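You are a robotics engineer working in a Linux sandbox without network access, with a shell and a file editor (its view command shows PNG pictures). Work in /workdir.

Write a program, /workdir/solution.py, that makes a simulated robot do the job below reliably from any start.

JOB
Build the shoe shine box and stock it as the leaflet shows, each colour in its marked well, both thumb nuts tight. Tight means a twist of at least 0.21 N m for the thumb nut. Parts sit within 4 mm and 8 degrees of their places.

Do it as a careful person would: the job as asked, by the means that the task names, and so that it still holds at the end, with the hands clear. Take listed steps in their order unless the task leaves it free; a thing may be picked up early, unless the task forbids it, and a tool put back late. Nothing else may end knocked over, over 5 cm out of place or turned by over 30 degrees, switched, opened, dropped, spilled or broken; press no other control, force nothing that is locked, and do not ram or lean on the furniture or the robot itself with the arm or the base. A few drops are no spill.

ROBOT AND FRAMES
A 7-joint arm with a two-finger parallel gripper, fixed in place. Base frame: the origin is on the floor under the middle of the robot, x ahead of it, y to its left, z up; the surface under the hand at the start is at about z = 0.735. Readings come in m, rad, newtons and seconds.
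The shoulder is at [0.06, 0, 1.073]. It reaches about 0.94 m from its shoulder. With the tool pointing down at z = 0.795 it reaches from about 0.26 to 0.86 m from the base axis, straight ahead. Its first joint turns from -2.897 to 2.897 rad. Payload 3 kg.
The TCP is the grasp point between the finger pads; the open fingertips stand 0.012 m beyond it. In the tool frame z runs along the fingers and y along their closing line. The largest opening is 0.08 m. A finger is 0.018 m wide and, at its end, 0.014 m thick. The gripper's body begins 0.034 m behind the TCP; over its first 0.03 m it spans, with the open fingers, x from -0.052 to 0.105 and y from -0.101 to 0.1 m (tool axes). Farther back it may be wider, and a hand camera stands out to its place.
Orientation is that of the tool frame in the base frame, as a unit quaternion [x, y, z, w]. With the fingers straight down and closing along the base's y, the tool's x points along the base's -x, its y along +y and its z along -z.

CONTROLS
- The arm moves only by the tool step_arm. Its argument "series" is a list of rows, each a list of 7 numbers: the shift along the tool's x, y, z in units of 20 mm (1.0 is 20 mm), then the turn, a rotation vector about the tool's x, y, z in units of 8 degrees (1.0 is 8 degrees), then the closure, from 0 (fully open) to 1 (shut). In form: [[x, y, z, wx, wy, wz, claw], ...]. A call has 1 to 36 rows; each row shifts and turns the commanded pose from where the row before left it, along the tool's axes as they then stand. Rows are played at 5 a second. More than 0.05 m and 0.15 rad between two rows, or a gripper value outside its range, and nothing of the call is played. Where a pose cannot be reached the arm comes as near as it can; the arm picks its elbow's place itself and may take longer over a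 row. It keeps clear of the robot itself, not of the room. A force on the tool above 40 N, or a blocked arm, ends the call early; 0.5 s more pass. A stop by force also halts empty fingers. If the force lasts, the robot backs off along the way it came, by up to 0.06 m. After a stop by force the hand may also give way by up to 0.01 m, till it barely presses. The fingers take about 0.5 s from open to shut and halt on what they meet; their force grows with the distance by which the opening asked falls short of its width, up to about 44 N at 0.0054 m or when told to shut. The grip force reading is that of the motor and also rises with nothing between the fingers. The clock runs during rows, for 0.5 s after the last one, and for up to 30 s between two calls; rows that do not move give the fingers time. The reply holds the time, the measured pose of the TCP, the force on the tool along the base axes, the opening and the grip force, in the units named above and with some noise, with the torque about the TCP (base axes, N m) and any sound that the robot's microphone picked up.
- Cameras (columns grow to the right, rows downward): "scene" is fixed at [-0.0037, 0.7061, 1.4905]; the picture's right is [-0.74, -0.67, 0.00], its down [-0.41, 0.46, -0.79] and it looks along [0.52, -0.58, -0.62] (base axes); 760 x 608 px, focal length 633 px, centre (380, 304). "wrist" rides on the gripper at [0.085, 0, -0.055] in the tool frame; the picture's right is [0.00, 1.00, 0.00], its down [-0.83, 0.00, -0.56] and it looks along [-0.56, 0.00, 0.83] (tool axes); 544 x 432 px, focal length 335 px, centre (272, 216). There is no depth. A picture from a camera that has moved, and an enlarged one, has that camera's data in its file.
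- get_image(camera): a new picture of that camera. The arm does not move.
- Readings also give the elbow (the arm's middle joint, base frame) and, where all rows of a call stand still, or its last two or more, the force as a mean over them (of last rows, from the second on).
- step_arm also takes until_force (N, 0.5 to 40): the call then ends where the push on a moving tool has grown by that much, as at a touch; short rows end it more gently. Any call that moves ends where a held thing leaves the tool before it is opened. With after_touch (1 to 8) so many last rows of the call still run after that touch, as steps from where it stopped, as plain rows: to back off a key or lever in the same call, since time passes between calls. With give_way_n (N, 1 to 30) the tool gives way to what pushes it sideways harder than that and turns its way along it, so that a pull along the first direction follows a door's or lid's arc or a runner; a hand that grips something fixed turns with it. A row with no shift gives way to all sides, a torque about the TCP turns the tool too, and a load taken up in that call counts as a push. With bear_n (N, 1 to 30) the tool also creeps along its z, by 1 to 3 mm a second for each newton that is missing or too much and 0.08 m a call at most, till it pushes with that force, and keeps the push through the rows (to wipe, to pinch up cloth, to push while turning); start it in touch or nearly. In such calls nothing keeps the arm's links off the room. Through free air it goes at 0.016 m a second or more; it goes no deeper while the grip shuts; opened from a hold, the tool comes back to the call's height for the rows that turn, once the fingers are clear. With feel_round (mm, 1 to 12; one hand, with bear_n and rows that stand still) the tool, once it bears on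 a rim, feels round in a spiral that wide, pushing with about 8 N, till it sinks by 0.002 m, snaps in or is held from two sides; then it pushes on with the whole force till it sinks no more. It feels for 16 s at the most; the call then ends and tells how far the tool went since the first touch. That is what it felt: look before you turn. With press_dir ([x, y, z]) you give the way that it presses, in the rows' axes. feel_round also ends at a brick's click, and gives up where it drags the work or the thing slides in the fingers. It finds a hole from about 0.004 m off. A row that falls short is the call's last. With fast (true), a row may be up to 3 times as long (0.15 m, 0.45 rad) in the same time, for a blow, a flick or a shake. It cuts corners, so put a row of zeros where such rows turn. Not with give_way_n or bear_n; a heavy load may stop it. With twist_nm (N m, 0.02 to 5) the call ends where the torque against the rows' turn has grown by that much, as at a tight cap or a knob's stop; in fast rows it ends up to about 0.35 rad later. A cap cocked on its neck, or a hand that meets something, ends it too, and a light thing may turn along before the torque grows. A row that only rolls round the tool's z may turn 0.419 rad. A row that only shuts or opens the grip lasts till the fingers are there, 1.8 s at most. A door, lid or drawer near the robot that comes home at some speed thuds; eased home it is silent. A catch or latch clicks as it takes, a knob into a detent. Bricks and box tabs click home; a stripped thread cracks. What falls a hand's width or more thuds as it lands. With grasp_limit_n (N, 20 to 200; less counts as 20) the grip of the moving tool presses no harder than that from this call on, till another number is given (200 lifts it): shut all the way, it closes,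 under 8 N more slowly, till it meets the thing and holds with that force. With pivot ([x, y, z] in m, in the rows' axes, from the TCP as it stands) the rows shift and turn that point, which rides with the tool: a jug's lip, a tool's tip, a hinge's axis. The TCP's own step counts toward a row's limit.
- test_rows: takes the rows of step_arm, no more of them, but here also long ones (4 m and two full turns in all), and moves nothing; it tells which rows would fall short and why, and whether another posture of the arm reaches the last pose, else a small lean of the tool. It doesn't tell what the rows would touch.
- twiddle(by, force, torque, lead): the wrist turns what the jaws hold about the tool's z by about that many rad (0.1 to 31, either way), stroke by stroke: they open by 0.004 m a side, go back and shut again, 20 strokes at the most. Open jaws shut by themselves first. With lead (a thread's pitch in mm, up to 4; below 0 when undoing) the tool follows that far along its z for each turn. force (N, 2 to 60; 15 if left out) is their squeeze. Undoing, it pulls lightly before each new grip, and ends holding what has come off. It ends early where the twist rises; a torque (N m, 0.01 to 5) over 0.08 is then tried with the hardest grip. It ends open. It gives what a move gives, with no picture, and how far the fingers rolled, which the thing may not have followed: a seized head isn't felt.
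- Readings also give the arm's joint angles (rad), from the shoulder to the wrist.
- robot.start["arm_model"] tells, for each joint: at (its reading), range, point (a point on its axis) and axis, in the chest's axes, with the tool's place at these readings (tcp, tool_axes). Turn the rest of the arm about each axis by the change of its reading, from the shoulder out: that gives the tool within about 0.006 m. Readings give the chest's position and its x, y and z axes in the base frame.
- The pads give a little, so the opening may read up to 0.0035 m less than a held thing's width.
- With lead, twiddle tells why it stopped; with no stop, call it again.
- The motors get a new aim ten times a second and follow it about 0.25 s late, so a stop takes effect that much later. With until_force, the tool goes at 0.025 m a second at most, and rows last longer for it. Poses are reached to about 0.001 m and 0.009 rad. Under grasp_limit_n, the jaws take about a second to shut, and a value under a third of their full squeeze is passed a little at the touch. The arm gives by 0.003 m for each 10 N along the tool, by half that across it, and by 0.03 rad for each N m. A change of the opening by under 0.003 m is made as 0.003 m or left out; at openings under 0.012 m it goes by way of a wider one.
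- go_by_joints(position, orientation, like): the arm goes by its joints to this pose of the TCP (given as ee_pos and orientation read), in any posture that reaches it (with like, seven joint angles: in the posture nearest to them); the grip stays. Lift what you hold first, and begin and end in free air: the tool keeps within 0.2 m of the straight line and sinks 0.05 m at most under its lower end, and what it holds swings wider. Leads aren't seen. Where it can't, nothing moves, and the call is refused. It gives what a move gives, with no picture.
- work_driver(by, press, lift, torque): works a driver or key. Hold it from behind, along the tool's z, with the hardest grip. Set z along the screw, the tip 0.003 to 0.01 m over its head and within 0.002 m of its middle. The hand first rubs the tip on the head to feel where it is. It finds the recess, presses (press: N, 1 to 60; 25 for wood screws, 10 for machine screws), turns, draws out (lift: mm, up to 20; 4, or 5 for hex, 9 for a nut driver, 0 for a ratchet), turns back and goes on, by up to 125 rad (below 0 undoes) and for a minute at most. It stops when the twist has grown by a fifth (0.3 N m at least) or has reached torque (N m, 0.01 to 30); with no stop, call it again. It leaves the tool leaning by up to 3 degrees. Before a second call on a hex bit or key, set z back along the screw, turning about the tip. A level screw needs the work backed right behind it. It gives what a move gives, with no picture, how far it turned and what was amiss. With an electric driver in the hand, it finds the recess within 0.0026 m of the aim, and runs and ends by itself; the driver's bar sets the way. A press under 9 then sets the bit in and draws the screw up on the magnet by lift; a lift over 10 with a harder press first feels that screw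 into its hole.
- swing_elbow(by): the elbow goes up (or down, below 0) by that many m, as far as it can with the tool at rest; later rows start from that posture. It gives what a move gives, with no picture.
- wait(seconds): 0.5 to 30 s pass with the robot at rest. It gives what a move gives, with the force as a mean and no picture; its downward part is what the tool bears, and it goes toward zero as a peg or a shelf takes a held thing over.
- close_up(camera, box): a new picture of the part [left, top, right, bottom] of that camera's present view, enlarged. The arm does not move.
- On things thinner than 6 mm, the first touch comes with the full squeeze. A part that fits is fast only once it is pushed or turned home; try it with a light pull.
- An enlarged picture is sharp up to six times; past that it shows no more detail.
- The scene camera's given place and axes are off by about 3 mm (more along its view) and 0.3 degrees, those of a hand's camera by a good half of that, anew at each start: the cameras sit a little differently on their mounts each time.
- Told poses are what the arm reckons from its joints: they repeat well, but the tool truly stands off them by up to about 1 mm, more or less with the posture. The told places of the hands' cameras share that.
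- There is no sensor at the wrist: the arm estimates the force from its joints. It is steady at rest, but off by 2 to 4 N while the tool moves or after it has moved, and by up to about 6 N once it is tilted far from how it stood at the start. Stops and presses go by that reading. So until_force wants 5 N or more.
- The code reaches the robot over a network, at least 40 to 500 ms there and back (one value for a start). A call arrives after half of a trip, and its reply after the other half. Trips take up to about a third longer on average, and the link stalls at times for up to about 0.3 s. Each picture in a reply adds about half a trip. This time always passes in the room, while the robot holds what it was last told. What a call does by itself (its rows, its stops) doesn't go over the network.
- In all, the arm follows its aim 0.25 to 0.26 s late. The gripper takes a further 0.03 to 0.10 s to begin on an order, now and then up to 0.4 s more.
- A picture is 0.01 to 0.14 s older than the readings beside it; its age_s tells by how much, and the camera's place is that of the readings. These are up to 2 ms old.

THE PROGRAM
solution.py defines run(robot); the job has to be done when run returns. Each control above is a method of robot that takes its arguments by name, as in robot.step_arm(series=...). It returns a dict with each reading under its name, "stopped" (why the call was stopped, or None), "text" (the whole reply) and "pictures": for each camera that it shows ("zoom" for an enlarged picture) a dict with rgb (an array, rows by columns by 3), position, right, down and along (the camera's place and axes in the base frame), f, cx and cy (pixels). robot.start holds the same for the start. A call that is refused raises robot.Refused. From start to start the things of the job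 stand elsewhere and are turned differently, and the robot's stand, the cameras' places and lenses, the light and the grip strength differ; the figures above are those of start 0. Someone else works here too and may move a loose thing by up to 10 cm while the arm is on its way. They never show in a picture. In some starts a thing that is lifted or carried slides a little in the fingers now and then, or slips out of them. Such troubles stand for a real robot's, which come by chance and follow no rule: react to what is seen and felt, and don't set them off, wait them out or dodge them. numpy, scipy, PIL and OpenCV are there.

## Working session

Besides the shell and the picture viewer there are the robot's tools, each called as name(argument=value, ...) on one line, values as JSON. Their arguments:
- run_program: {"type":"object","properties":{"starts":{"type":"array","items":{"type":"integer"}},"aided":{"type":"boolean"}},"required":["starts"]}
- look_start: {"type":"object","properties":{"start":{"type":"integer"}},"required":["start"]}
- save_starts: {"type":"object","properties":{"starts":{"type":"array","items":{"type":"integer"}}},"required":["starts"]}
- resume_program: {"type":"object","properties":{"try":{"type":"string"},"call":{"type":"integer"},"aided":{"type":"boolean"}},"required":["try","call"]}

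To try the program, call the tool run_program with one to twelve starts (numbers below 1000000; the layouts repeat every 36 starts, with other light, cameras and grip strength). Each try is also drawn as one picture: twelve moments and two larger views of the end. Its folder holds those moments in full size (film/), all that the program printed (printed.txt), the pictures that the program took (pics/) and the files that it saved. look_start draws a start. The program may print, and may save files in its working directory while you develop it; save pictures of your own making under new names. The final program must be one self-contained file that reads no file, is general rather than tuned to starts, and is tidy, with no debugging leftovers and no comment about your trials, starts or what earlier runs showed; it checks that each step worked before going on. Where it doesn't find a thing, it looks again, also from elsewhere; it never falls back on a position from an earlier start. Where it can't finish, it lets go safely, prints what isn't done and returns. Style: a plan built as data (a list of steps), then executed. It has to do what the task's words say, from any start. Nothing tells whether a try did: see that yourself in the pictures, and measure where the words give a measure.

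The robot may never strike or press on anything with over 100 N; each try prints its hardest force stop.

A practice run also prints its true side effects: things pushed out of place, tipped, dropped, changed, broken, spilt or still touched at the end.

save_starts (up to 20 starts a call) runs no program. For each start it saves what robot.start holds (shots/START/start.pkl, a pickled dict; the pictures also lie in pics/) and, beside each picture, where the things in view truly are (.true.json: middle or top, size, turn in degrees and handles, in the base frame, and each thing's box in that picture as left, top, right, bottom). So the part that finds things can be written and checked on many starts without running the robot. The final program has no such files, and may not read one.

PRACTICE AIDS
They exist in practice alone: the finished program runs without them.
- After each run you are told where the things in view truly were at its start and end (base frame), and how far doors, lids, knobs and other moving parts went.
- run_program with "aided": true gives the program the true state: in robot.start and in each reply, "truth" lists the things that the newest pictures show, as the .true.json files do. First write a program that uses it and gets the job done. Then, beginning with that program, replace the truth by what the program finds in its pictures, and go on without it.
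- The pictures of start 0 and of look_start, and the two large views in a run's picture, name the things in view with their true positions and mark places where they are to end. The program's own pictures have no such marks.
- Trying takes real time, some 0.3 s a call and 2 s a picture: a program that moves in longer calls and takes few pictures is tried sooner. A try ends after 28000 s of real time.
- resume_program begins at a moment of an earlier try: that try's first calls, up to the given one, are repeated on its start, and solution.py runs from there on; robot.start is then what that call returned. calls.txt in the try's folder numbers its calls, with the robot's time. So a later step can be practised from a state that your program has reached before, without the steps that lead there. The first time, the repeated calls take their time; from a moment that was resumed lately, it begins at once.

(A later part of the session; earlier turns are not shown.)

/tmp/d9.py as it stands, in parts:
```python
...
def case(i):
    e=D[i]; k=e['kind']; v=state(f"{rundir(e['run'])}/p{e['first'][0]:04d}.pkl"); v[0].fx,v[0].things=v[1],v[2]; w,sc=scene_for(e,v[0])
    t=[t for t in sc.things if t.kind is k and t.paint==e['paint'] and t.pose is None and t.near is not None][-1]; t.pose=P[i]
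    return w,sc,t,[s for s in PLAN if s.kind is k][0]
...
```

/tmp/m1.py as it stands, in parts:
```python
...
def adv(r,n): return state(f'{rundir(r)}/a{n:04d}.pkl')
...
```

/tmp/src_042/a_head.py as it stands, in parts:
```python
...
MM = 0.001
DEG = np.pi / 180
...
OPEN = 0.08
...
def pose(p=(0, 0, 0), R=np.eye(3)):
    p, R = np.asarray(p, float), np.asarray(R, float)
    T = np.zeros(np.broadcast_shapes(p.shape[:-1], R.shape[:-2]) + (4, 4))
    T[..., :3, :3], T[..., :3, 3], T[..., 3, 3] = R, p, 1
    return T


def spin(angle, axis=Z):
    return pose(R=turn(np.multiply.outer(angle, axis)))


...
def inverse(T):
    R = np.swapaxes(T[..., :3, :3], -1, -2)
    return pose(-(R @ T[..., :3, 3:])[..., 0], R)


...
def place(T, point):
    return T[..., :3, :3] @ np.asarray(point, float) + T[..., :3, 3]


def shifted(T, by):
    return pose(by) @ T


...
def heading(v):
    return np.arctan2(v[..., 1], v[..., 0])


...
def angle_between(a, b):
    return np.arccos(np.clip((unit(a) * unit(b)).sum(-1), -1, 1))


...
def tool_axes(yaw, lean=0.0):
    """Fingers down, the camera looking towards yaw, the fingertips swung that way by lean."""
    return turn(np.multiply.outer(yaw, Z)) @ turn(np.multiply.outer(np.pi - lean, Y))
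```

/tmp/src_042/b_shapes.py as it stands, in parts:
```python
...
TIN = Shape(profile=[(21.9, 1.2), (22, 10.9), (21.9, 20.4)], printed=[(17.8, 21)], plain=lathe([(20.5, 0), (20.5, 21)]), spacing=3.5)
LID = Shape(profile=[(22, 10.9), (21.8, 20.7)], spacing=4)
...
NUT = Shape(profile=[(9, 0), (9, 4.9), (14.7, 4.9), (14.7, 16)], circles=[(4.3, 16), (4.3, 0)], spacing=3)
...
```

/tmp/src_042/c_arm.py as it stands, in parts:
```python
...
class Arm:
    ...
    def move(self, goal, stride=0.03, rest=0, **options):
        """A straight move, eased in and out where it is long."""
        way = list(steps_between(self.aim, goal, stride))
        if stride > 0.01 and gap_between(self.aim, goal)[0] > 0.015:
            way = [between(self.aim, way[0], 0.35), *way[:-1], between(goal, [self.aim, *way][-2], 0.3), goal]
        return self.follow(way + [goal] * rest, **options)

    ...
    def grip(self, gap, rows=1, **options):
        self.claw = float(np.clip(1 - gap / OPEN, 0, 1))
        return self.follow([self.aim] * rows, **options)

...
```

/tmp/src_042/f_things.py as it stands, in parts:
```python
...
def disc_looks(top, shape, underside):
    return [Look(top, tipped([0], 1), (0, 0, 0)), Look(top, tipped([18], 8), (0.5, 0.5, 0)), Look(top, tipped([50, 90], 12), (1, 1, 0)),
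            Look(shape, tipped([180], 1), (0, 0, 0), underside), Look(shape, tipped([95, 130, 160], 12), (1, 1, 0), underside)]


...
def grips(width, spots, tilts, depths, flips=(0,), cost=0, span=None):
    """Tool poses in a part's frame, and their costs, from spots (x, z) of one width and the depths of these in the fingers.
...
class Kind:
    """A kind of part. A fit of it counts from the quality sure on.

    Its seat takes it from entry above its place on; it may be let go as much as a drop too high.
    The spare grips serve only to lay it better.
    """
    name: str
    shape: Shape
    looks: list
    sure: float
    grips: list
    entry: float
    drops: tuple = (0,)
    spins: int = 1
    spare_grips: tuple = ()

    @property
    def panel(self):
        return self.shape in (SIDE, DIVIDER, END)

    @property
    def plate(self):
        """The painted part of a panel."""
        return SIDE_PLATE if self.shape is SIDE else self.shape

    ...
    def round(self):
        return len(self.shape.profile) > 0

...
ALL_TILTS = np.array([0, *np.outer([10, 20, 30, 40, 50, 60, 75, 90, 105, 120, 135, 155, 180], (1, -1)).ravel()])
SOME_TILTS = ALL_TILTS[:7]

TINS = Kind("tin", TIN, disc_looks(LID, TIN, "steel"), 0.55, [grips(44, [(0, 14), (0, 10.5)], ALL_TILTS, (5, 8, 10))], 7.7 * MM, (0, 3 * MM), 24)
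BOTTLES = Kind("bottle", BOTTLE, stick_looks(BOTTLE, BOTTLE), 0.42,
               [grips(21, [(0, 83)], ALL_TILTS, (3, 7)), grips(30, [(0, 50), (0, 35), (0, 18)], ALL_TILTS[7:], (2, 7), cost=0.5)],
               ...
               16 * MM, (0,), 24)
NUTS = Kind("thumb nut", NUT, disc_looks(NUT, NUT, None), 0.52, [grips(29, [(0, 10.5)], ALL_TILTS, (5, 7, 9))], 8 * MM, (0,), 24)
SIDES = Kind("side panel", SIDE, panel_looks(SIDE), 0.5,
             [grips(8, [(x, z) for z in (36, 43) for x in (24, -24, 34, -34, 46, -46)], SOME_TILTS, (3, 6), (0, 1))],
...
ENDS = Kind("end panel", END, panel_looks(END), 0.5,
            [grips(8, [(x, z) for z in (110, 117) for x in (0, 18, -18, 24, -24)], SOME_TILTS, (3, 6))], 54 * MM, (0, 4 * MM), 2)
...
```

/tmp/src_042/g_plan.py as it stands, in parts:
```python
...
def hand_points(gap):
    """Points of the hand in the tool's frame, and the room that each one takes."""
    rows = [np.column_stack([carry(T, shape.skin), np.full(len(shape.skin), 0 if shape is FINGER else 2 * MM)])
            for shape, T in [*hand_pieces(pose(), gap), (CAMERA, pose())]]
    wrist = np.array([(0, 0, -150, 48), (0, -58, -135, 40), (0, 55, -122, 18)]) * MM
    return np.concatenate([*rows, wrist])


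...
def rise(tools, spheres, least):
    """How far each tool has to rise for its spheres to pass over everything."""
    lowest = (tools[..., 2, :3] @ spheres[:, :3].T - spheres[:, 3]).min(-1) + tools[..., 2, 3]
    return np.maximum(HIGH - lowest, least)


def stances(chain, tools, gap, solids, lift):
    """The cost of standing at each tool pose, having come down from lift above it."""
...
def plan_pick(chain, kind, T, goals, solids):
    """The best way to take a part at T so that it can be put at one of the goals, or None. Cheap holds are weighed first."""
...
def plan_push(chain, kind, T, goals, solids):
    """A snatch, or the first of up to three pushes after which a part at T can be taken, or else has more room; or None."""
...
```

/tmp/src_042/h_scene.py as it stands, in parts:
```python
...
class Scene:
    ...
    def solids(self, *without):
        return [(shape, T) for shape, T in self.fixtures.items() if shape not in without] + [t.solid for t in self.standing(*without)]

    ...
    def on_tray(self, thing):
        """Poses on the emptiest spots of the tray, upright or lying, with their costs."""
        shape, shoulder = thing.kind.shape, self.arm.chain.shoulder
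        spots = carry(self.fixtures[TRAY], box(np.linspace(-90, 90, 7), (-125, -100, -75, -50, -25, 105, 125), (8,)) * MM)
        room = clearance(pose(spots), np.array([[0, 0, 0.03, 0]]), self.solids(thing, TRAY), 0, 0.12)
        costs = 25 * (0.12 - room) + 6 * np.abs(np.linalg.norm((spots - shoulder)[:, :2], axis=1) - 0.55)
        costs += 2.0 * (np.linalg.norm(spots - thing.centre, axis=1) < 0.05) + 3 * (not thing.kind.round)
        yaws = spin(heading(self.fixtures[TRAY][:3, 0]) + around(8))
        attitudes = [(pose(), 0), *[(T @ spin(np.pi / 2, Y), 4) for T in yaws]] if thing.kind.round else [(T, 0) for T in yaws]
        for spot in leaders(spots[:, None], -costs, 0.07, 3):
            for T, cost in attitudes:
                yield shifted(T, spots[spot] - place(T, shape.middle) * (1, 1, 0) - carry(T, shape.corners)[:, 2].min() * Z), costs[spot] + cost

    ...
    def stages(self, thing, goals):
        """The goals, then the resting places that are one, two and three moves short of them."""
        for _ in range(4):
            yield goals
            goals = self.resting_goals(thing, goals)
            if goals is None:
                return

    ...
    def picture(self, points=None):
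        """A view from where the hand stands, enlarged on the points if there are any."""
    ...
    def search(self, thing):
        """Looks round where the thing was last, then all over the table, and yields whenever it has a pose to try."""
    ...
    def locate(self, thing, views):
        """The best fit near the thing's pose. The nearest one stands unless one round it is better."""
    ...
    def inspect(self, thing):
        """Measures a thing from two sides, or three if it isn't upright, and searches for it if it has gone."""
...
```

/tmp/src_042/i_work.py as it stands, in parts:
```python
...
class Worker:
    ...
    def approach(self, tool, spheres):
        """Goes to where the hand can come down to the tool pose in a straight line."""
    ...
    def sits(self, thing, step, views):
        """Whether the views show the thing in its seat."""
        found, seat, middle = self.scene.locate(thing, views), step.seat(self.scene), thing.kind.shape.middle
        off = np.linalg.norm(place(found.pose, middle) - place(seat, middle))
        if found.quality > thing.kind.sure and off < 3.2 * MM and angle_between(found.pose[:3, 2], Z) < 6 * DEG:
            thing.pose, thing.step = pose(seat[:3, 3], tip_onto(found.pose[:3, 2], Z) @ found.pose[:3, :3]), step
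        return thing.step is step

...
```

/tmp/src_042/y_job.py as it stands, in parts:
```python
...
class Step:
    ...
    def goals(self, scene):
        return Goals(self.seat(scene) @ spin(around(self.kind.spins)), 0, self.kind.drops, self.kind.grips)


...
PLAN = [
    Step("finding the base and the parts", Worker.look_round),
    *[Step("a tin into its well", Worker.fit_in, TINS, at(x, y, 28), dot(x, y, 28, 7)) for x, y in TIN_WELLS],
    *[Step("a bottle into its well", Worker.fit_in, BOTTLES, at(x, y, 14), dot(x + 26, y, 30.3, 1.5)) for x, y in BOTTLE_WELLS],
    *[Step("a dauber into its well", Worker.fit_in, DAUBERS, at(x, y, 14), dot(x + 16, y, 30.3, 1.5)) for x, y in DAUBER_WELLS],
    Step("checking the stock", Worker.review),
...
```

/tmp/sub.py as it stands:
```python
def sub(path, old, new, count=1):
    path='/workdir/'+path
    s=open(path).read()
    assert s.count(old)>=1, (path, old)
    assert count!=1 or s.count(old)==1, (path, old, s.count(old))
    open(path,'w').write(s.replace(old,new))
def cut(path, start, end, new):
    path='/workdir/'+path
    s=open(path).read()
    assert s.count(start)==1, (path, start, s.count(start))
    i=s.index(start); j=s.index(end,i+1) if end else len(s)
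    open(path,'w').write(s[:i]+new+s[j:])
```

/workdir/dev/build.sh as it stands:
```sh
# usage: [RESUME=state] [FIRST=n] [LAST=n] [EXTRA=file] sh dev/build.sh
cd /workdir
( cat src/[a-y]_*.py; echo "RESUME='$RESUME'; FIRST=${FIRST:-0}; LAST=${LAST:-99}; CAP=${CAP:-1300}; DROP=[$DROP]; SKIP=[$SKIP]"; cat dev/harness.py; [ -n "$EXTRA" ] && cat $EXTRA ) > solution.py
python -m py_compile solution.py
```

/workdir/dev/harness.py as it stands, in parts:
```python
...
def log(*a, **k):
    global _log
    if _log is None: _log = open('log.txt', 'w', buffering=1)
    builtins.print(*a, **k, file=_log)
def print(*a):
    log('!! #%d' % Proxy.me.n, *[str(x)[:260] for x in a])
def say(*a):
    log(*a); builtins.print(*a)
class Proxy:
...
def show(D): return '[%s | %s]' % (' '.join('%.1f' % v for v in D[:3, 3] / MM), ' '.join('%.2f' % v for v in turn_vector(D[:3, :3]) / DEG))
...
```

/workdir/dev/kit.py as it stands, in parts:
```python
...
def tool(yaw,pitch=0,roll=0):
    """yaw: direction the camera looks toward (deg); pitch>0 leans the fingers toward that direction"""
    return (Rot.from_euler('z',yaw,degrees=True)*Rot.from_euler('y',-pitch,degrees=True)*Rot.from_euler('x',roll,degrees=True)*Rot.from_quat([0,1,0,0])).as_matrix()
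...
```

```bash
cd /workdir; cat /tmp/d1.py | head -30; cat /tmp/d9.py; sed -n '125,162p' src/b_shapes.py
```

```text
import sys; sys.path.insert(0,'/workdir/dev')
from lib import *
def data(runs='031'):
    out=[]
    for d in sorted(glob.glob(f'/workdir/runs/{runs}_start*')):
        r=os.path.basename(d).replace('_start','_')
        for e in state(d+'/data.pkl'): e['run']=r; out.append(e)
    return out
if __name__=='__main__':
    D=data(); ims=[];lb=[]
    for i,e in enumerate(D):
        if e['kind'].round == (sys.argv[1]=='r') and e.get('near'):
            ims.append(cv2.resize(pic(e['run'],e['near'][0]).rgb,(272,216) if sys.argv[1]!='r' else (204,162),interpolation=cv2.INTER_AREA)); lb.append('%d %s'%(i,e['kind'].name[:6]))
    sheet(ims,6 if sys.argv[1]!='r' else 8,labels=lb); print(len(D),len(ims))
import sys; sys.path.insert(0,'/tmp')
from d7 import *
P={**pickle.load(open('/tmp/poses0.pkl','rb')),**pickle.load(open('/tmp/poses1.pkl','rb'))}
PLAN[12].seat = at(8, 0, 14, 90)
D=data()
def case(i):
    e=D[i]; k=e['kind']; v=state(f"{rundir(e['run'])}/p{e['first'][0]:04d}.pkl"); v[0].fx,v[0].things=v[1],v[2]; w,sc=scene_for(e,v[0])
    t=[t for t in sc.things if t.kind is k and t.paint==e['paint'] and t.pose is None and t.near is not None][-1]; t.pose=P[i]
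    return w,sc,t,[s for s in PLAN if s.kind is k][0]
if __name__=='__main__':
  for i in sorted(P):
    if (i%2!=int(sys.argv[1])) or (len(sys.argv)>2 and str(i) not in sys.argv[2:]): continue
    w,sc,t,step=case(i); t0=time.time(); res='NONE'
    if t.kind.round and t.pose[2,2]>.99: continue
    for n,goals in enumerate(sc.stages(t,step.goals(sc))):
        m=plan_pick(w.arm.chain,t,goals,sc.solids(t))
        if m: res='stage %d cost %.1f w%.0f'%(n,m.cost,m.grips.width/MM); break
    else:
        if plan_pick(w.arm.chain,t,sc.resting_goals(t),sc.solids(t)): res='only rest'
        elif plan_push(w.arm.chain,t,sc.resting_goals(t),sc.solids(t)): res='push'
    print(i,t.kind.name[:4],(place(inverse(sc.base),t.centre)/MM).round(),'xyz up',t.pose[2,:3].round(2),res,'t %.0f'%(time.time()-t0),flush=True)
BOTTLE_WELLS = [(-88, 34), (-88, -34)]
DAUBER_WELLS = [(-38, 0), (-38, 42), (-38, -42)]
STUDS = [(-122, 0), (122, 0)]
POST = [((133.4, 140.45), (63.3, 70.35)), ((133.4, 157), (79.8, 87)), ((149.85, 157), (63.3, 87)), ((140.45, 152), (70.2, 82))]

BASE = Shape(
    blocks=[box((-160, 160), (-90, 90), (0, 13)), box((-112, -14), (-62, 62), (13, 30)), box((9, 115), (-63, 63), (13, 35.7)),
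            *[piece for xs, ys in POST for piece in mirrored(box(xs, ys, (13, 67.8)))]],
    circles=[*[(22.85, 35.7, *well) for well in TIN_WELLS], *[(15.7, 30, *well) for well in BOTTLE_WELLS],
             *[(7.63, 30, *well) for well in DAUBER_WELLS], *[(4, 30.3, x + 26, y) for x, y in BOTTLE_WELLS],
             *[(4, 30.3, x + 16, y) for x, y in DAUBER_WELLS]],
    plain=[*[piece for stud in STUDS for piece in lathe([(5, 13), (5, 167)], *stud)],
           *mirrored(box((140.8, 156.6), (70.6, 86.6), (13, 68.2)))], spacing=6)
TIN = Shape(profile=[(21.9, 1.2), (22, 10.9), (21.9, 20.4)], printed=[(17.8, 21)], plain=lathe([(20.5, 0), (20.5, 21)]), spacing=3.5)
LID = Shape(profile=[(22, 10.9), (21.8, 20.7)], spacing=4)
BOTTLE = Shape(profile=[(15, 2), (15, 62), (8.8, 70.5), (10.4, 74), (10.4, 91.5)], plain=lathe([(13, 0), (14, 2)]), spacing=3.5)
DAUBER = Shape(profile=[(6.9, 1.5), (6.9, 50), (12, 57.8), (12, 72.4), (9.8, 72.4), (10.5, 87.5)], plain=lathe([(5.5, 0), (6, 2)]),
               spacing=3.5)
BRUSH = Shape(profile=[(12, 60), (12, 72.4), (10.5, 87.5)], spacing=4)
NUT = Shape(profile=[(9, 0), (9, 4.9), (14.7, 4.9), (14.7, 16)], circles=[(4.3, 16), (4.3, 0)], spacing=3)
SIDE = Shape(blocks=[box((-139, 139), (-4, 4), (0, 52)), *mirrored(box((4.7, 11.4), (4, 10), (0, 52)), ys=[1])])
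SIDE_PLATE = Shape(blocks=[box((-139, 139), (-4, 4), (0, 52))])
DIVIDER = Shape(blocks=[box((-70, 70), (-4, 4), (0, 52))])
END = Shape(blocks=[np.concatenate([box((-68.5, 68.5), (-4, 4), (0, 56)), box((-30, 30), (-4, 4), (125,))])])
SOLE_PLATES = [slab([(-82.3, 4), (-78.5, 12), (-71, 20), (-44.7, 20)], (12, 17.3)),
               slab([(-20, 15), (35, 24.3), (72, 17), (81, 10), (86, 3)], (12, 17))]
SOLE = Shape(blocks=[np.concatenate(SOLE_PLATES)])
REST = Shape(blocks=[box((-155, 155), (-27, 27), (0, 12)), *SOLE_PLATES], circles=[(4.85, 12, *stud) for stud in STUDS], spacing=3.5)

# The rack's frame is that of the foot rest in it. A slot is its panel, its middle and how far from that its two pairs of jaws stand.
SLOTS = [(SIDE, 0, -103, 110), (SIDE, 0, -148, 110), (DIVIDER, 0, -60, 50), (END, 79, 58, 45), (END, -79, 58, 45)]
RACK = Shape(blocks=[box((-160, 160), (-170, 80), (-18, -10))], spacing=8,
             plain=[jaw + (x, y, 0) for _, x, y, out in SLOTS for jaw in mirrored(box((out - 11.5, out + 11.5), (5, 10.5), (-10, 4)))])
TRAY = Shape(blocks=[box((-125, 125), (-160, 160), (0, 8)), box((-95, 95), (28, 62), (8, 24.5))],
             circles=[(8, 24.5, x, 45) for x in (-70, 0, 70)], spacing=8)
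LEAFLET = Shape(blocks=[np.concatenate([box((-210, 210), (0, 1), (4,)), box((-210, 210), (147, 148), (260,))])],
                plain=[np.concatenate([box((-210, 210), (2, 175), (0,)), box((-210, 210), (149,), (258,))])], spacing=25)
LEAFLET_FOOT = Shape(blocks=[np.concatenate([box((-210, 210), (0, 1), (4,)), box((-210, 210), (55, 56), (100,))])], spacing=10)
```

```bash
cd /workdir; export OMP_NUM_THREADS=1 OPENBLAS_NUM_THREADS=1; cat > /tmp/e.py <<'E'
import sys; sys.path.insert(0,'/tmp')
from sub import *
sub('src/f_things.py','''    The spare grips serve only to lay it better.
''','''    The spare grips serve only to lay it better. If it is round, it comes to lie on its side when let go at one of the lying tilts.
''')
sub('src/f_things.py','''    spare_grips: tuple = ()
''','''    spare_grips: tuple = ()
    lying: tuple = (90,)
''')
sub('src/f_things.py','''TINS = Kind("tin", TIN, disc_looks(LID, TIN, "steel"), 0.55, [grips(44, [(0, 14), (0, 10.5)], ALL_TILTS, (5, 8, 10))], 7.7 * MM, (0, 3 * MM), 24)''',
'''TINS = Kind("tin", TIN, disc_looks(LID, TIN, "steel"), 0.55, [grips(44, [(0, 14), (0, 10.5)], ALL_TILTS, (5, 8, 10))],
            7.7 * MM, (0, 3 * MM), 24, [grips(44, [(0, 6)], OVERTURNING_TILTS, (6, 9))], (90, 105))''')
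sub('src/f_things.py','''NUTS = Kind("thumb nut", NUT, disc_looks(NUT, NUT, None), 0.52, [grips(29, [(0, 10.5)], ALL_TILTS, (5, 7, 9))], 8 * MM, (0,), 24)''',
'''NUTS = Kind("thumb nut", NUT, disc_looks(NUT, NUT, None), 0.52, [grips(29, [(0, 10.5)], ALL_TILTS, (5, 7, 9))],
            8 * MM, (0,), 24, [grips(29, [(0, 7), (0, 5)], OVERTURNING_TILTS, (7, 9))], (90, 105))''')
sub('src/f_things.py','''SOME_TILTS = ALL_TILTS[:7]
''','''SOME_TILTS = ALL_TILTS[:7]
OVERTURNING_TILTS = np.array([*np.outer([127, 135, 145, 160], (1, -1)).ravel(), 180])
''')
sub('src/h_scene.py','''        attitudes = [(pose(), 0), *[(T @ spin(np.pi / 2, Y), 4) for T in yaws]] if thing.kind.round else [(T, 0) for T in yaws]
''','''        lying = [(T @ spin(tilt * DEG, Y), tilt / 22) for T in yaws for tilt in thing.kind.lying]
        attitudes = [(pose(), 0), *lying] if thing.kind.round else [(T, 0) for T in yaws]
''')
sub('src/i_work.py','''        if found.quality > thing.kind.sure and off < 3.2 * MM and angle_between(found.pose[:3, 2], Z) < 6 * DEG:
''','''        askew = 0 if thing.kind.round else min(angle_between(found.pose[:3, 0], goal[:3, 0]) for goal in step.goals(self.scene).poses)
        if found.quality > thing.kind.sure and off < 3.2 * MM and angle_between(found.pose[:3, 2], Z) < 6 * DEG and askew < 3.5 * DEG:
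''')
E
python /tmp/e.py; cat > /tmp/q1.py <<'E'
import sys; sys.path.insert(0,'/tmp')
from m1 import *
for n in (848,875,902):
  w=adv('043_141',n); sc=w.scene; t=[t for t in sc.things if t.kind is NUTS and not t.step][0]
  step=PLAN[19]
  if n==848: S=list(sc.stages(t,step.goals(sc)))
  for k,g in enumerate(S):
    t0=time.time(); m=plan_pick(w.arm.chain,t.kind,t.pose,g,sc.solids(t))
    print(k,len(g.poses),m and (round(m.cost,1),show(m.hold@spin(np.pi,Y)),m.tool[:3,2],m.end[:3,2]),'%.0fs'%(time.time()-t0),sorted({int(angle_between(T[:3,2],Z)/DEG) for T in g.poses}))
    if m: break
E
time python /tmp/q1.py; grep -h -E 'locate (red|green|yellow div|black foot)' runs/04[23]*/log.txt | sed -E 's/.*\| ([-0-9.]+) ([-0-9.]+) ([-0-9.]+)\].*/\2 \3/' | awk '{a=sqrt($1*$1+$2*$2); print int(a)}' | sort -n | uniq -c
```

```text
0 24 None 0s [0]
1 328 (np.float64(22.4), '[3.1 0.0 -1.5 | 0.00 160.00 0.00]', array([ 0.085,  0.331, -0.94 ]), array([ 0.567,  0.591, -0.574])) 1s [0, 89, 105]
0 24 None 0s [0]
1 328 (np.float64(20.5), '[2.4 0.0 -1.6 | 0.00 160.00 0.00]', array([-0.172,  0.304, -0.937]), array([ 0.567,  0.591, -0.574])) 1s [0, 89, 105]
0 24 None 0s [0]
1 328 (np.float64(20.4), '[2.4 0.0 -1.6 | 0.00 160.00 0.00]', array([-0.238,  0.24 , -0.941]), array([ 0.567,  0.591, -0.574])) 1s [0, 89, 105]
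    301 0
     25 1
     21 2
      7 3
      2 13
      1 16
     12 179
      1 180
real	2m36.679s
user	2m36.582s
sys	0m0.064s
```

```bash
cd /workdir; export OMP_NUM_THREADS=1 OPENBLAS_NUM_THREADS=1; grep -n -A3 "^def angle_between" src/a_head.py; cat > /tmp/e.py <<'E'
import sys; sys.path.insert(0,'/tmp')
from sub import *
cut('src/i_work.py','''        found, seat, middle = self.scene.locate(thing, views)''','''            thing.pose, thing.step = pose(seat''','''        kind, found, seat = thing.kind, self.scene.locate(thing, views), step.seat(self.scene)
        off = np.linalg.norm(place(found.pose, kind.shape.middle) - place(seat, kind.shape.middle))
        square = kind.round or np.cos(kind.spins * heading((inverse(seat) @ found.pose)[:3, 0])) > np.cos(kind.spins * 3 * DEG)
        if found.quality > kind.sure and off < 3.2 * MM and angle_between(found.pose[:3, 2], Z) < 6 * DEG and square:
''')
E
python /tmp/e.py; grep -n -A9 "def sits" src/i_work.py; grep -n "RESTS = " -A2 src/f_things.py; cat /tmp/d7.py | head -30
```

```text
107:def angle_between(a, b):
108-    return np.arccos(np.clip((unit(a) * unit(b)).sum(-1), -1, 1))
109-
110-
291:    def sits(self, thing, step, views):
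292-        """Whether the views show the thing in its seat."""
293-        kind, found, seat = thing.kind, self.scene.locate(thing, views), step.seat(self.scene)
294-        off = np.linalg.norm(place(found.pose, kind.shape.middle) - place(seat, kind.shape.middle))
295-        square = kind.round or np.cos(kind.spins * heading((inverse(seat) @ found.pose)[:3, 0])) > np.cos(kind.spins * 3 * DEG)
296-        if found.quality > kind.sure and off < 3.2 * MM and angle_between(found.pose[:3, 2], Z) < 6 * DEG and square:
297-            thing.pose, thing.step = pose(seat[:3, 3], tip_onto(found.pose[:3, 2], Z) @ found.pose[:3, :3]), step
298-        return thing.step is step
299-
300-    # Screwing
141:RESTS = Kind("foot rest", REST, [Look(SOLE, tipped([0], 72), (0.5, 0.3, 1)), Look(SOLE, tipped([-60, -30, 30, 60], 36), (3, 1, 1))], 0.48,
142-             [grips(54, [(x, 6) for x in (0, 20, -20, 45, -45)], SOME_TILTS, (6, 8), (0, 1))], 28 * MM)
143-
import sys; sys.path.insert(0,'/tmp')
from d1 import *
def scene_for(e,v):
    w=state(rundir(e['run'])+'/s0000.pkl'); sc=w.scene; sc.fixtures=v.fx; sc.things=v.things; sc.held=None; sc.floor=HIGH-.03
    return w,sc
if __name__=='__main__':
  D=data(); out={}
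  for i,e in enumerate(D):
    k=e['kind']
    if 'true' not in e or i%2!=int(sys.argv[1]) or i==5: continue
    V=[pic(e['run'],n) for n in e['first']]; t0=time.time(); w,sc=scene_for(e,V[0])
    c=np.array(e['true']['centre']); t=[t for t in sc.things if t.kind is k and t.paint==e['paint'] and t.pose is None and t.near is not None][-1]
    t.near=e['mid']; sc.marks={s:1 for s in PLAN if s.mark is not None}
    F=sorted(finds(Survey(V,PILE),t,sc.solids(RACK,TRAY),sc.hints(k)),key=lambda f:-f.merit)
    err=lambda T:np.linalg.norm(place(T,k.shape.middle)-c)/MM
    rank=[j for j,f in enumerate(F) if err(f.pose)<35]
    if not rank: print(i,k.name,'NOT FOUND'); continue
    t.pose=F[rank[0]].pose; t1=time.time()
    f=sc.locate(t,[pic(e['run'],n) for n in e['near']]); out[i]=f.pose
    if rank[0] or err(f.pose)>2.5 or f.quality<k.sure+.05 or abs(angle_between(f.pose[:3,2],Z)/DEG-e['true']['tilt'])>5 and not k.panel:
        print(i,e['paint'],k.name[:4],'rank',rank[0],'m %.2f'%F[rank[0]].merit,'err %.0f -> %.1f'%(err(t.pose),err(f.pose)),'q%.2f'%f.quality,'tilt %.0f'%(angle_between(f.pose[:3,2],Z)/DEG),e['true']['tilt'],'t %.1f %.1f'%(t1-t0,time.time()-t1))
  pickle.dump(out,open('/tmp/poses%s.pkl'%sys.argv[1],'wb'))
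```

```bash
cd /workdir; export OMP_NUM_THREADS=1 OPENBLAS_NUM_THREADS=1; grep -h -E 'locate (red|green|yellow div|black foot)' runs/0[34]*/log.txt | grep -E ' -?1[0-9][0-9]\.[0-9]+\]' | awk '{print $3,$4}' | sort | uniq -c; for f in runs/0[34]*/log.txt; do awk -v f=$f '/release at/{r=NR} /locate (red|black foot)/{ if (r && NR-r<6 && $0 ~ / -?1[0-9][0-9]\.[0-9]+\]/) print f,$0}' $f; done
python - <<'E'
import re
s=open('/tmp/d9.py').read()
s=s.replace("plan_pick(w.arm.chain,t,","plan_pick(w.arm.chain,t.kind,t.pose,").replace("plan_push(w.arm.chain,t,","plan_push(w.arm.chain,t.kind,t.pose,")
s=s.replace("w,sc,t,step=case(i); t0","w,sc,t,step=case(i); t.rests=(); t0")
open('/tmp/d9.py','w').write(s)
E
L="2 13 38 4 15 48 68 10 64 7 24 33 71 16 69 42"; (timeout 3000 python /tmp/d9.py 0 $L > /tmp/d9_0.txt 2>&1 &); (timeout 3000 python /tmp/d9.py 1 $L > /tmp/d9_1.txt 2>&1 &); sleep 500; cat /tmp/d9_?.txt
```

```text
      2 green end
      4 red side
      3 yellow divider
2 bott [-82. 134.  15.] xyz up [ 0.01  1.   -0.01] push t 68
4 thum [ -5. 102.  15.] xyz up [ 0.09  0.58 -0.81] stage 1 cost 16.2 w29 t 11
10 tin [177.  47.  29.] xyz up [0.05 1.   0.02] push t 152
16 side [  3. 144.  14.] xyz up [0.   0.94 0.34] NONE t 131
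24 end  [-21. 120.  20.] xyz up [ 0.26 -0.95 -0.15] NONE t 134
7 divi [-179.   48.   24.] xyz up [-0.   -0.49 -0.87] NONE t 46
13 daub [ -8. 205.  10.] xyz up [-0.02  1.    0.09] push t 105
15 thum [174.  20.  21.] xyz up [ 0.    0.99 -0.13] push t 104
33 end  [  6. 158.   9.] xyz up [ 0.09 -0.99 -0.06] NONE t 75
69 side [-181.   45.   40.] xyz up [-0.12  0.7  -0.7 ] NONE t 35
71 end  [-90. 172.  89.] xyz up [ 0.89 -0.04  0.45] push t 37
```

```bash
cd /workdir; sleep 120; cat /tmp/d9_0.txt | tail -5; grep -n "STEP 13" runs/043_start142/log.txt; sed -n '60,145p' src/c_arm.py
```

```text
4 thum [ -5. 102.  15.] xyz up [ 0.09  0.58 -0.81] stage 1 cost 16.2 w29 t 11
10 tin [177.  47.  29.] xyz up [0.05 1.   0.02] push t 152
16 side [  3. 144.  14.] xyz up [0.   0.94 0.34] NONE t 131
24 end  [-21. 120.  20.] xyz up [ 0.26 -0.95 -0.15] NONE t 134
38 daub [150. 116.  10.] xyz up [0.   1.   0.09] push t 85
310:STEP 13  an end panel into its slots call 478 cpu 121
            better = found > room[todo]
            best[todo[better]], room[todo[better]] = q[better], found[better]
        return best, room

    def room(self, q):
        """The least angle left to a stop; a nearly straight elbow and a far swung one count as stops."""
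        stops = np.minimum(q - self.low, self.high - q).min(-1)
        return np.minimum.reduce([stops, q[..., 3] - 0.55, 1.9 - np.abs(q[..., 2]), 1.9 - np.abs(q[..., 4]) + 0.6])


class Arm:
    """Moves the tool to poses. Rows are steps from the commanded pose, so that pose is kept beside the measured one."""

    def __init__(self, robot):
        self.robot = robot
        self.chain = Chain(robot.start["arm_model"], np.round(robot.start["chest position"], 3))
        self.claw, self.trim = 0.0, np.eye(3)
        self.note(robot.start)
        self.aim = self.before = self.tool

    def note(self, reply):
        self.reply = reply
        self.q, self.gap = np.array(reply["joint angles"]), reply["finger_gap"]
        self.force = np.array(reply.get("mean force", reply["ft_force"]))
        told = Rotation.from_quat(reply["orientation"]).as_matrix()
        finer = self.chain.forward(self.q[None])[0][0, :3, :3]
        self.read_axes = finer if np.abs(finer - told).max() < 0.006 else told
        self.tool = pose(reply["ee_pos"], self.read_axes @ self.trim)
        return reply["stopped"]

    def retrim(self, axes):
        """Takes the tool's axes from a finer source; later readings go on from there."""
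        self.trim, self.tool = self.read_axes.T @ axes, pose(self.tool[:3, 3], axes)

    def call(self, control, **arguments):
        self.before = self.tool
        try:
            return self.note(getattr(self.robot, control)(**arguments))
        except self.robot.Refused as refusal:
            raise Trouble(f"{control} was refused: {refusal}") from None

    def follow(self, poses, **options):
        """Plays one row for each pose; returns why it stopped early, if it did."""
        for first in range(0, len(poses), 36):
            rows = []
            for T in poses[first:first + 36]:
                step = inverse(self.aim) @ T
                rows.append([*(step[:3, 3] / 0.02).tolist(), *(turn_vector(step[:3, :3]) / (8 * DEG)).tolist(), self.claw])
                self.aim = T
            try:
                stopped = self.call("step_arm", series=rows, **options)
            finally:
                distance, angle = gap_between(self.aim, self.tool)
                if distance > 2.5 * MM or angle > 0.02:
                    self.aim = self.tool
            if stopped:
                self.aim = self.tool
                return stopped
        return None

    def move(self, goal, stride=0.03, rest=0, **options):
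        """A straight move, eased in and out where it is long."""
        way = list(steps_between(self.aim, goal, stride))
        if stride > 0.01 and gap_between(self.aim, goal)[0] > 0.015:
            way = [between(self.aim, way[0], 0.35), *way[:-1], between(goal, [self.aim, *way][-2], 0.3), goal]
        return self.follow(way + [goal] * rest, **options)

    def jump(self, q):
        """Goes to a posture by the joints, or, if that is refused, by rows along the same way."""
        way = self.chain.forward(np.linspace(self.q, q, 3 + int(np.abs(q - self.q).sum() / 0.12)))[0]
        goal = way[-1]
        try:
            stopped = self.call("go_by_joints", position=goal[:3, 3].tolist(), like=q.tolist(),
                                orientation=Rotation.from_matrix(goal[:3, :3]).as_quat().tolist())
        except Trouble:
            return self.follow([T for a, b in zip(way, way[1:]) for T in steps_between(a, b, 0.045)])
        self.aim = self.tool if stopped or gap_between(goal, self.tool)[0] > 2.5 * MM else goal
        return stopped

    def grip(self, gap, rows=1, **options):
        self.claw = float(np.clip(1 - gap / OPEN, 0, 1))
        return self.follow([self.aim] * rows, **options)

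    def pause(self, seconds=0.5):
        self.call("wait", seconds=seconds)
```

```bash
cd /workdir; cat > /tmp/x1.py <<'E'
def _test(s, step):
    sc, arm = s.scene, s.arm
    t = [t for t in sc.things if t.kind is ENDS and not t.step][0]
    for zt, limit in ((114, 200), (119, 200), (114, 20), (122, 200)):
        sc.inspect(t)
        tools = t.pose @ pose((zt + 12) * MM * Z, tool_axes(np.array([0, np.pi]) + np.pi / 2))
        costs = stances(arm.chain, tools, OPEN, sc.solids(t), 0.1)
        say('costs', costs, (inverse(t.pose) @ tools[0])[:3, 1])
        tool = tools[costs.argmin()]
        arm.grip(OPEN); s.approach(tool, hand_points(OPEN))
        arm.move(shifted(tool, 0.02 * Z), rest=2); arm.move(tool, stride=0.004, rest=1, until_force=9)
        sc.picture()
        for g in (0.075, 0.07, 0.06, 0):
            arm.grip(g, rows=3, grasp_limit_n=limit); say(zt, 'ask', g, 'gap %.1f' % (arm.gap / MM), arm.force, arm.reply['grip_force'], show(inverse(tool) @ arm.tool))
        sc.picture()
        arm.move(shifted(arm.aim, 0.008 * Z), stride=0.002, rest=3); say('lifted 8 gap %.1f' % (arm.gap / MM), arm.force)
        sc.picture(); say([x for x in Proxy.me.last.get('truth') if 'green' in x['name']])
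        arm.move(shifted(arm.aim, -0.008 * Z), stride=0.002, rest=1)
        arm.grip(OPEN, rows=3, grasp_limit_n=200); sc.rise()
    raise SystemExit
STEP13.action = _test
E
RESUME="043:142:478:13:14" EXTRA=/tmp/x1.py sh dev/build.sh
```

```text
(no output)
```

resume_program(try="043_start142", call=478, aided=true)

```text
start 142: the program crashed; ended at 826 s after 0 calls; force stops 0; side effects: none; picture: runs/044_start142/film.png
truly, at the start (base frame, m): shine box base middle [0.399, 0.407, 0.818], turned -35.0 degrees; green end panel middle [0.019, 0.643, 0.805], turned 42.0 degrees; red side panel middle [0.184, 0.578, 0.769], turned 42.0 degrees; green end panel middle [0.137, 0.749, 0.805], turned 42.0 degrees; red side panel middle [0.214, 0.545, 0.769], turned 42.0 degrees; yellow divider middle [0.157, 0.608, 0.769], turned 42.0 degrees; foot rest middle [0.117, 0.653, 0.762], turned 42.0 degrees; black polish tin middle [0.785, 0.218, 0.753], turned 153.0 degrees; black dauber middle [0.658, 0.113, 0.787], turned 53.0 degrees; brown polish tin middle [0.463, 0.151, 0.753], turned -18.0 degrees; brown dauber middle [0.632, 0.187, 0.787], turned 71.0 degrees; cream polish tin middle [0.514, 0.08, 0.753], turned 82.0 degrees; cream dauber middle [0.761, 0.158, 0.787], turned -58.0 degrees; blue bottle middle [0.669, 0.346, 0.789], turned -72.0 degrees; white bottle middle [0.694, 0.006, 0.75], turned -128.0 degrees; thumb nut middle [0.55, 0.238, 0.751], turned -67.0 degrees
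truly, at the end (base frame, m): shine box base middle [0.399, 0.407, 0.818], turned -35.0 degrees; green end panel middle [0.019, 0.643, 0.805], turned 42.0 degrees; red side panel middle [0.357, 0.347, 0.775], turned -35.0 degrees; green end panel middle [0.137, 0.749, 0.805], turned 42.0 degrees; red side panel middle [0.44, 0.466, 0.775], turned 145.0 degrees; yellow divider middle [0.399, 0.407, 0.775], turned 55.0 degrees; foot rest middle [0.117, 0.653, 0.762], turned 42.0 degrees; black polish tin middle [0.409, 0.356, 0.773], turned 163.0 degrees; black dauber middle [0.343, 0.394, 0.793], turned 124.0 degrees; brown polish tin middle [0.451, 0.415, 0.773], turned 22.0 degrees; brown dauber middle [0.368, 0.429, 0.793], turned -158.0 degrees; cream polish tin middle [0.471, 0.357, 0.773], turned 167.0 degrees; cream dauber middle [0.392, 0.463, 0.793], turned -48.0 degrees; blue bottle middle [0.307, 0.429, 0.795], turned -136.0 degrees; white bottle middle [0.345, 0.485, 0.795], turned 8.0 degrees; thumb nut middle [0.55, 0.238, 0.751], turned -67.0 degrees
Traceback (most recent call last):
  File "solution.py", line 2366, in run
    w = restore(path, robot); options.append((np.abs(w.arm.q - robot.start['joint angles']).max(), int(n_), rest, w))
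  File "solution.py", line 2278, in restore
    return U(open(name, 'rb')).load()
             ~~~~^^^^^^^^^^^^
FileNotFoundError: [Errno 2] No such file or directory: '/workdir/runs/043_start142/s0478.pkl'
```

```bash
cd /workdir; ls runs/043_start142/s04*; RESUME="043:142:477:13:14" EXTRA=/tmp/x1.py sh dev/build.sh
```

```text
runs/043_start142/s0429.pkl
runs/043_start142/s0477.pkl
```

resume_program(try="043_start142", call=477, aided=true)

```text
start 142: the program ran to its end; ended at 958 s after 89 calls; force stops 0; side effects: none; picture: runs/045_start142/film.png
truly, at the start (base frame, m): shine box base middle [0.399, 0.407, 0.818], turned -35.0 degrees; green end panel middle [0.019, 0.643, 0.805], turned 42.0 degrees; red side panel middle [0.184, 0.578, 0.769], turned 42.0 degrees; green end panel middle [0.137, 0.749, 0.805], turned 42.0 degrees; red side panel middle [0.214, 0.545, 0.769], turned 42.0 degrees; yellow divider middle [0.157, 0.608, 0.769], turned 42.0 degrees; foot rest middle [0.117, 0.653, 0.762], turned 42.0 degrees; black polish tin middle [0.785, 0.218, 0.753], turned 153.0 degrees; black dauber middle [0.658, 0.113, 0.787], turned 53.0 degrees; brown polish tin middle [0.463, 0.151, 0.753], turned -18.0 degrees; brown dauber middle [0.632, 0.187, 0.787], turned 71.0 degrees; cream polish tin middle [0.514, 0.08, 0.753], turned 82.0 degrees; cream dauber middle [0.761, 0.158, 0.787], turned -58.0 degrees; blue bottle middle [0.669, 0.346, 0.789], turned -72.0 degrees; white bottle middle [0.694, 0.006, 0.75], turned -128.0 degrees; thumb nut middle [0.55, 0.238, 0.751], turned -67.0 degrees
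truly, at the end (base frame, m): shine box base middle [0.399, 0.407, 0.818], turned -35.0 degrees; green end panel middle [0.04, 0.663, 0.805], turned 42.0 degrees; red side panel middle [0.357, 0.347, 0.775], turned -35.0 degrees; green end panel middle [0.151, 0.761, 0.805], turned 42.0 degrees; red side panel middle [0.44, 0.466, 0.775], turned 145.0 degrees; yellow divider middle [0.399, 0.407, 0.775], turned 55.0 degrees; foot rest middle [0.117, 0.653, 0.762], turned 42.0 degrees; black polish tin middle [0.409, 0.356, 0.773], turned 163.0 degrees; black dauber middle [0.343, 0.394, 0.793], turned 124.0 degrees; brown polish tin middle [0.451, 0.415, 0.773], turned 22.0 degrees; brown dauber middle [0.368, 0.429, 0.793], turned -158.0 degrees; cream polish tin middle [0.471, 0.357, 0.773], turned 167.0 degrees; cream dauber middle [0.392, 0.463, 0.793], turned -48.0 degrees; blue bottle middle [0.307, 0.429, 0.795], turned -136.0 degrees; white bottle middle [0.345, 0.485, 0.795], turned 8.0 degrees; thumb nut middle [0.55, 0.238, 0.751], turned -67.0 degrees
2 0.09]
114 ask 0 gap 0.0 [-1.72 -0.04 19.51] 20.6 [-3.3 -1.3 -11.3 | 0.14 -0.32 -0.21]
lifted 8 gap 0.0 [ 0.    0.99 -1.12]
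[{'name': 'green end panel', 'centre': [0.031, 0.654, 0.805], 'size': [0.137, 0.008, 0.125], 'yaw': 42.0, 'tilt': 0, 'foot_top_z': [0.743, 0.868]}, {'name': 'green end panel', 'centre': [0.137, 0.749, 0.805], 'size': [0.137, 0.008, 0.125], 'yaw': 42.0, 'tilt': 0, 'foot_top_z': [0.743, 0.868]}]
costs [0.01  inf] [-1.  0. -0.]
119 ask 0.075 gap 74.9 [0.15 0.9  0.9 ] 0.1 [-0.1 -0.2 -0.4 | -0.06 -0.06 0.07]
119 ask 0.07 gap 70.0 [0.13 0.91 0.89] 0.0 [-0.1 -0.2 -0.4 | -0.06 -0.06 0.07]
119 ask 0.06 gap 60.4 [-0.95  0.43  6.89] 0.3 [-1.1 -0.1 -6.4 | 0.18 -0.46 0.04]
119 ask 0 gap 0.0 [-0.4   0.28  1.29] 18.5 [-1.3 0.1 -6.2 | 0.18 -0.46 0.04]
lifted 8 gap 0.0 [ 0.22  0.86 -0.99]
[{'name': 'green end panel', 'centre': [0.037, 0.66, 0.805], 'size': [0.137, 0.008, 0.125], 'yaw': 42.0, 'tilt': 0, 'foot_top_z': [0.743, 0.868]}, {'name': 'green end panel', 'centre': [0.142, 0.753, 0.805], 'size': [0.137, 0.008, 0.125], 'yaw': 42.0, 'tilt': 0, 'foot_top_z': [0.743, 0.868]}]
costs [ inf 0.01] [-1.  0. -0.]
114 ask 0.075 gap 75.6 [-0.59  0.84  0.22] 0.0 [0.4 -0.4 -0.6 | -0.18 0.03 -0.15]
114 ask 0.07 gap 70.3 [-0.19  1.4   4.18] 2.4 [0.2 -0.1 -1.2 | 0.04 -0.23 -0.10]
114 ask 0.06 gap 60.1 [-0.54  0.42 12.57] 0.1 [-2.5 0.8 -10.3 | 0.30 -0.24 -0.11]
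114 ask 0 gap 0.0 [-0.39  0.85  2.26] 7.2 [-2.8 0.4 -10.6 | 0.14 -0.16 -0.14]
lifted 8 gap 0.0 [-0.31  1.73 -0.61]
[{'name': 'green end panel', 'centre': [0.048, 0.669, 0.805], 'size': [0.137, 0.008, 0.125], 'yaw': 42.0, 'tilt': 0, 'foot_top_z': [0.743, 0.868]}, {'name': 'green end panel', 'centre': [0.151, 0.761, 0.805], 'size': [0.137, 0.008, 0.125], 'yaw': 42.0, 'tilt': 0, 'foot_top_z': [0.743, 0.868]}]
costs [0.02  inf] [-1. -0. -0.]
122 ask 0.075 gap 74.9 [-0.24  0.88  0.99] 0.0 [-0.2 0.2 -0.4 | -0.07 0.03 -0.12]
122 ask 0.07 gap 70.0 [-0.24  0.86  0.97] 0.1 [-0.2 0.2 -0.4 | -0.07 0.03 -0.12]
122 ask 0.06 gap 60.4 [-0.28  0.63  3.66] 0.2 [0.1 -0.5 -2.8 | -0.20 -0.17 -0.31]
122 ask 0 gap 0.0 [-0.73 -0.15  5.08] 20.4 [-0.3 0.2 -3.2 | -0.06 -0.05 0.07]
lifted 8 gap 0.0 [-0.22  0.13 -1.71]
[{'name': 'green end panel', 'centre': [0.039, 0.662, 0.805], 'size': [0.137, 0.008, 0.125], 'yaw': 42.0, 'tilt': 0, 'foot_top_z': [0.743, 0.868]}, {'name': 'green end panel', 'centre': [0.151, 0.761, 0.805], 'size': [0.137, 0.008, 0.125], 'yaw': 42.0, 'tilt': 0, 'foot_top_z': [0.743, 0.868]}]
left [13] calls 566 cpu 9
```

```bash
cd /workdir; cat /tmp/d9_0.txt | tail -4; cat > /tmp/s2.py <<'E'
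import glob,re
from collections import Counter
n=0; C=Counter()
for f in sorted(glob.glob('runs/0[2-4]*_start*/log.txt')):
    L=open(f).read().split('\n')
    if L and L[0].startswith('resumed'): continue
    if sum(l.startswith('STEP') for l in L)<8 or any('FORCED' in l for l in L): continue
    n+=1
    for i,l in enumerate(L):
        if 'has left the fingers' in l:
            kind=re.search(r'the \w+ (.*) has left',l).group(1)
            how=[x for x in L[max(0,i-5):i] if 'left the tool' in x]
            how='jump' if how and 'go_by_joints' in how[-1] else 'rows'
            T=[x for x in L[max(0,i-5):i+3] if ' moved ' in x]
            C[kind,how]+=1
            if 'panel' in kind or 'rest' in kind or 'divider' in kind: print(f.split('/')[1],kind,how,T[-1].split('moved')[1][:110] if T else '')
print(n,sorted(C.items()))
E
python /tmp/s2.py
```

```text
42 foot [-113.   54.   67.] xyz up [-0.12  0.73  0.67] NONE t 103
48 thum [176. -11.   8.] xyz up [ 0. -0. -1.] stage 1 cost 21.0 w29 t 11
64 tin [177.  26.  18.] xyz up [-0.27 -0.3  -0.92] NONE t 65
68 thum [214.  51.  24.] xyz up [-0.47  0.69 -0.55] push t 144
027_start20 end panel rows 
027_start7 rest onto the studs: the wooden foot rest rows  [0.281, 0.031, 0.109] -> [0.274, -0.064, 0.042] tilt 109 -> 20 yaw -33.0 -> -66.0 (tcp [0.48 0.34 0.95])
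032_start34 end panel jump  [0.147, 0.653, 0.816] -> [0.161, 0.604, 0.766] tilt 118 -> 80 yaw -176.0 -> 178.0 (tcp [0.34 0.61 1.12])
033_start78 side panel, cleats inward: the red side panel rows  [0.216, 0.549, 0.799] -> [0.217, 0.55, 0.769] tilt 1 -> 0 yaw 47.0 -> 47.0 (tcp [0.23 0.56 0.97])
033_start78 side panel, cleats inward: the red side panel rows 
033_start84 end panel rows 
033_start86 side panel, cleats inward: the red side panel rows 
033_start97 end panel rows 
043_start134 side panel, cleats inward: the red side panel rows  [0.257, 0.53, 0.799] -> [0.252, 0.525, 0.769] tilt 0 -> 0 yaw 48.0 -> 48.0 (tcp [0.24 0.51 0.88])
043_start141 end panel rows  [0.136, 0.606, 0.835] -> [0.153, 0.623, 0.805] tilt 0 -> 0 yaw 45.0 -> 46.0 (tcp [0.15 0.62 1.03])
043_start143 rest onto the studs: the black foot rest rows  [0.494, 0.39, 0.943] -> [0.495, 0.39, 0.883] tilt 0 -> 0 yaw -44.0 -> -28.0 (tcp [0.49 0.39 0.95])
70 [(('bottle', 'jump'), 2), (('bottle', 'rows'), 7), (('dauber', 'jump'), 8), (('dauber', 'rows'), 8), (('end panel', 'jump'), 1), (('end panel', 'rows'), 4), (('rest onto the studs: the black foot rest', 'rows'), 1), (('rest onto the studs: the wooden foot rest', 'rows'), 1), (('side panel, cleats inward: the red side panel', 'rows'), 4), (('thumb nut', 'jump'), 1), (('thumb nut', 'rows'), 6), (('tin', 'rows'), 10)]
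```

```bash
cd /workdir; cat > /tmp/s3.py <<'E'
import glob,re
for f in sorted(glob.glob('runs/0[2-4]*_start*/log.txt')):
    L=open(f).read().split('\n')
    if L and L[0].startswith('resumed'): continue
    if sum(l.startswith('STEP') for l in L)<8 or any('FORCED' in l for l in L): continue
    calls={int(l.split()[0]):(float(l.split()[1]),l.split()[3]) for l in open(f.replace('log.txt','calls.txt')) if l.split()[0].isdigit()}
    for i,l in enumerate(L):
        if 'has left the fingers' in l and 'dauber' in l:
            n=int(re.search(r'#(\d+)',l).group(1))
            j=max(k for k in range(i) if ' take ' in L[k] or ' push ' in L[k])
            hold=re.search(r'hold (\[.*?\])',L[j]); g=[x for x in L[j:i] if re.search(r'#\d+ gap',x)]
            m=int(re.search(r'#(\d+)',g[-1]).group(1)) if g else 0
            print(f.split('/')[1],l.split(': the ')[1][:12],hold and hold.group(1),g and g[-1].split()[-1],'lifts',sum(' take ' in x for x in L[:i]),[(calls[k][1][:4],round(calls[k][0]-calls[k-1][0],1)) for k in range(m,n+1)][:9] if m else '',[re.search(r'tool (\[.*?\])',x).group(1) for x in L[j:i] if ' held ' in x and 'T #' in x])
E
python /tmp/s3.py | cut -c1-260
```

```text
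026_start14 brown dauber [1.0 0.0 67.8 | 0.00 20.00 0.00] 22.8 lifts 7 [('wait', 1.1), ('get_', 0.1), ('go_b', 1.5), ('go_b', 2.4), ('step', 1.2)] ['[-7.3 -0.7 22.4]']
026_start14 brown dauber [-5.1 0.0 71.1 | 0.00 -40.00 0.00] [] lifts 8  ['[13.5  0.1 24.4]']
026_start25 cream dauber [-0.0 0.0 68.0 | 0.00 -0.00 0.00] 23.0 lifts 23 [('step', 2.5), ('wait', 1.3), ('get_', 0.3), ('go_b', 2.4)] ['[ 1.4 -0.1 25. ]']
033_start105 cream dauber [-0.0 0.0 68.0 | 0.00 -0.00 0.00] 22.7 lifts 9 [('get_', 0.1), ('step', 2.4), ('go_b', 1.6), ('get_', 0.1)] ['[-0.1 -0.1 24.4]']
033_start74 cream dauber [1.0 0.0 67.8 | 0.00 20.00 0.00] 22.9 lifts 7 [('wait', 1.0), ('get_', 0.1), ('step', 2.4), ('go_b', 2.0)] ['[-8.5 -0.5 24.1]']
033_start86 brown dauber [1.0 0.0 67.8 | 0.00 20.00 0.00] 23.0 lifts 9 [('wait', 1.1), ('get_', 0.2), ('step', 2.5)] ['[-7.2  1.  23.6]']
033_start92 brown dauber [-0.0 0.0 68.0 | 0.00 -0.00 0.00] 23.0 lifts 10 [('get_', 0.1), ('step', 2.4), ('go_b', 1.0), ('go_b', 2.1), ('get_', 0.1)] ['[ 0.6  0.1 23.6]']
033_start92 brown dauber [-4.0 0.0 71.9 | 0.00 -30.00 0.00] 22.8 lifts 13 [('get_', 0.1), ('step', 2.4), ('get_', 0.1)] ['[ 9.8 -0.8 26.5]']
033_start96 black dauber [6.9 0.0 69.0 | 0.00 60.00 0.00] 23.0 lifts 9 [('wait', 1.3), ('get_', 0.2), ('step', 2.4)] ['[-18.2  -0.3  17.6]']
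042_start122 cream dauber [-0.0 0.0 68.0 | 0.00 -0.00 0.00] 22.9 lifts 8 [('wait', 1.3), ('get_', 0.2), ('step', 2.9), ('go_b', 2.0)] ['[-0.4  0.9 27.6]']
042_start123 cream dauber [-0.0 0.0 68.0 | 0.00 -0.00 0.00] 22.8 lifts 8 [('wait', 1.2), ('get_', 0.2), ('step', 3.0), ('go_b', 1.6)] ['[-0.9 -0.5 24.3]']
043_start108 cream dauber [-0.0 0.0 68.0 | 0.00 -0.00 0.00] 22.8 lifts 7 [('wait', 1.0), ('get_', 0.1), ('step', 2.0)] ['[-0.3  0.5 24.1]']
043_start111 brown dauber [-0.5 0.0 68.0 | 0.00 -10.00 0.00] 22.9 lifts 6 [('wait', 1.3), ('get_', 0.4), ('step', 2.1)] ['[ 3.5 -0.4 23.2]']
043_start141 cream dauber [-0.0 0.0 68.0 | 0.00 -0.00 0.00] 22.7 lifts 8 [('step', 2.1), ('get_', 0.4), ('step', 1.8)] ['[ 0.2 -0.2 23.8]']
043_start143 brown dauber [-3.0 0.0 70.2 | 0.00 -30.00 0.00] [] lifts 7  ['[-15.9  -0.   39.7]']
043_start143 brown dauber [-3.0 0.0 70.2 | 0.00 -30.00 0.00] 22.7 lifts 8 [('wait', 1.1), ('get_', 0.1), ('step', 2.5), ('go_b', 1.4)] ['[10.  -0.6 25.7]']
```

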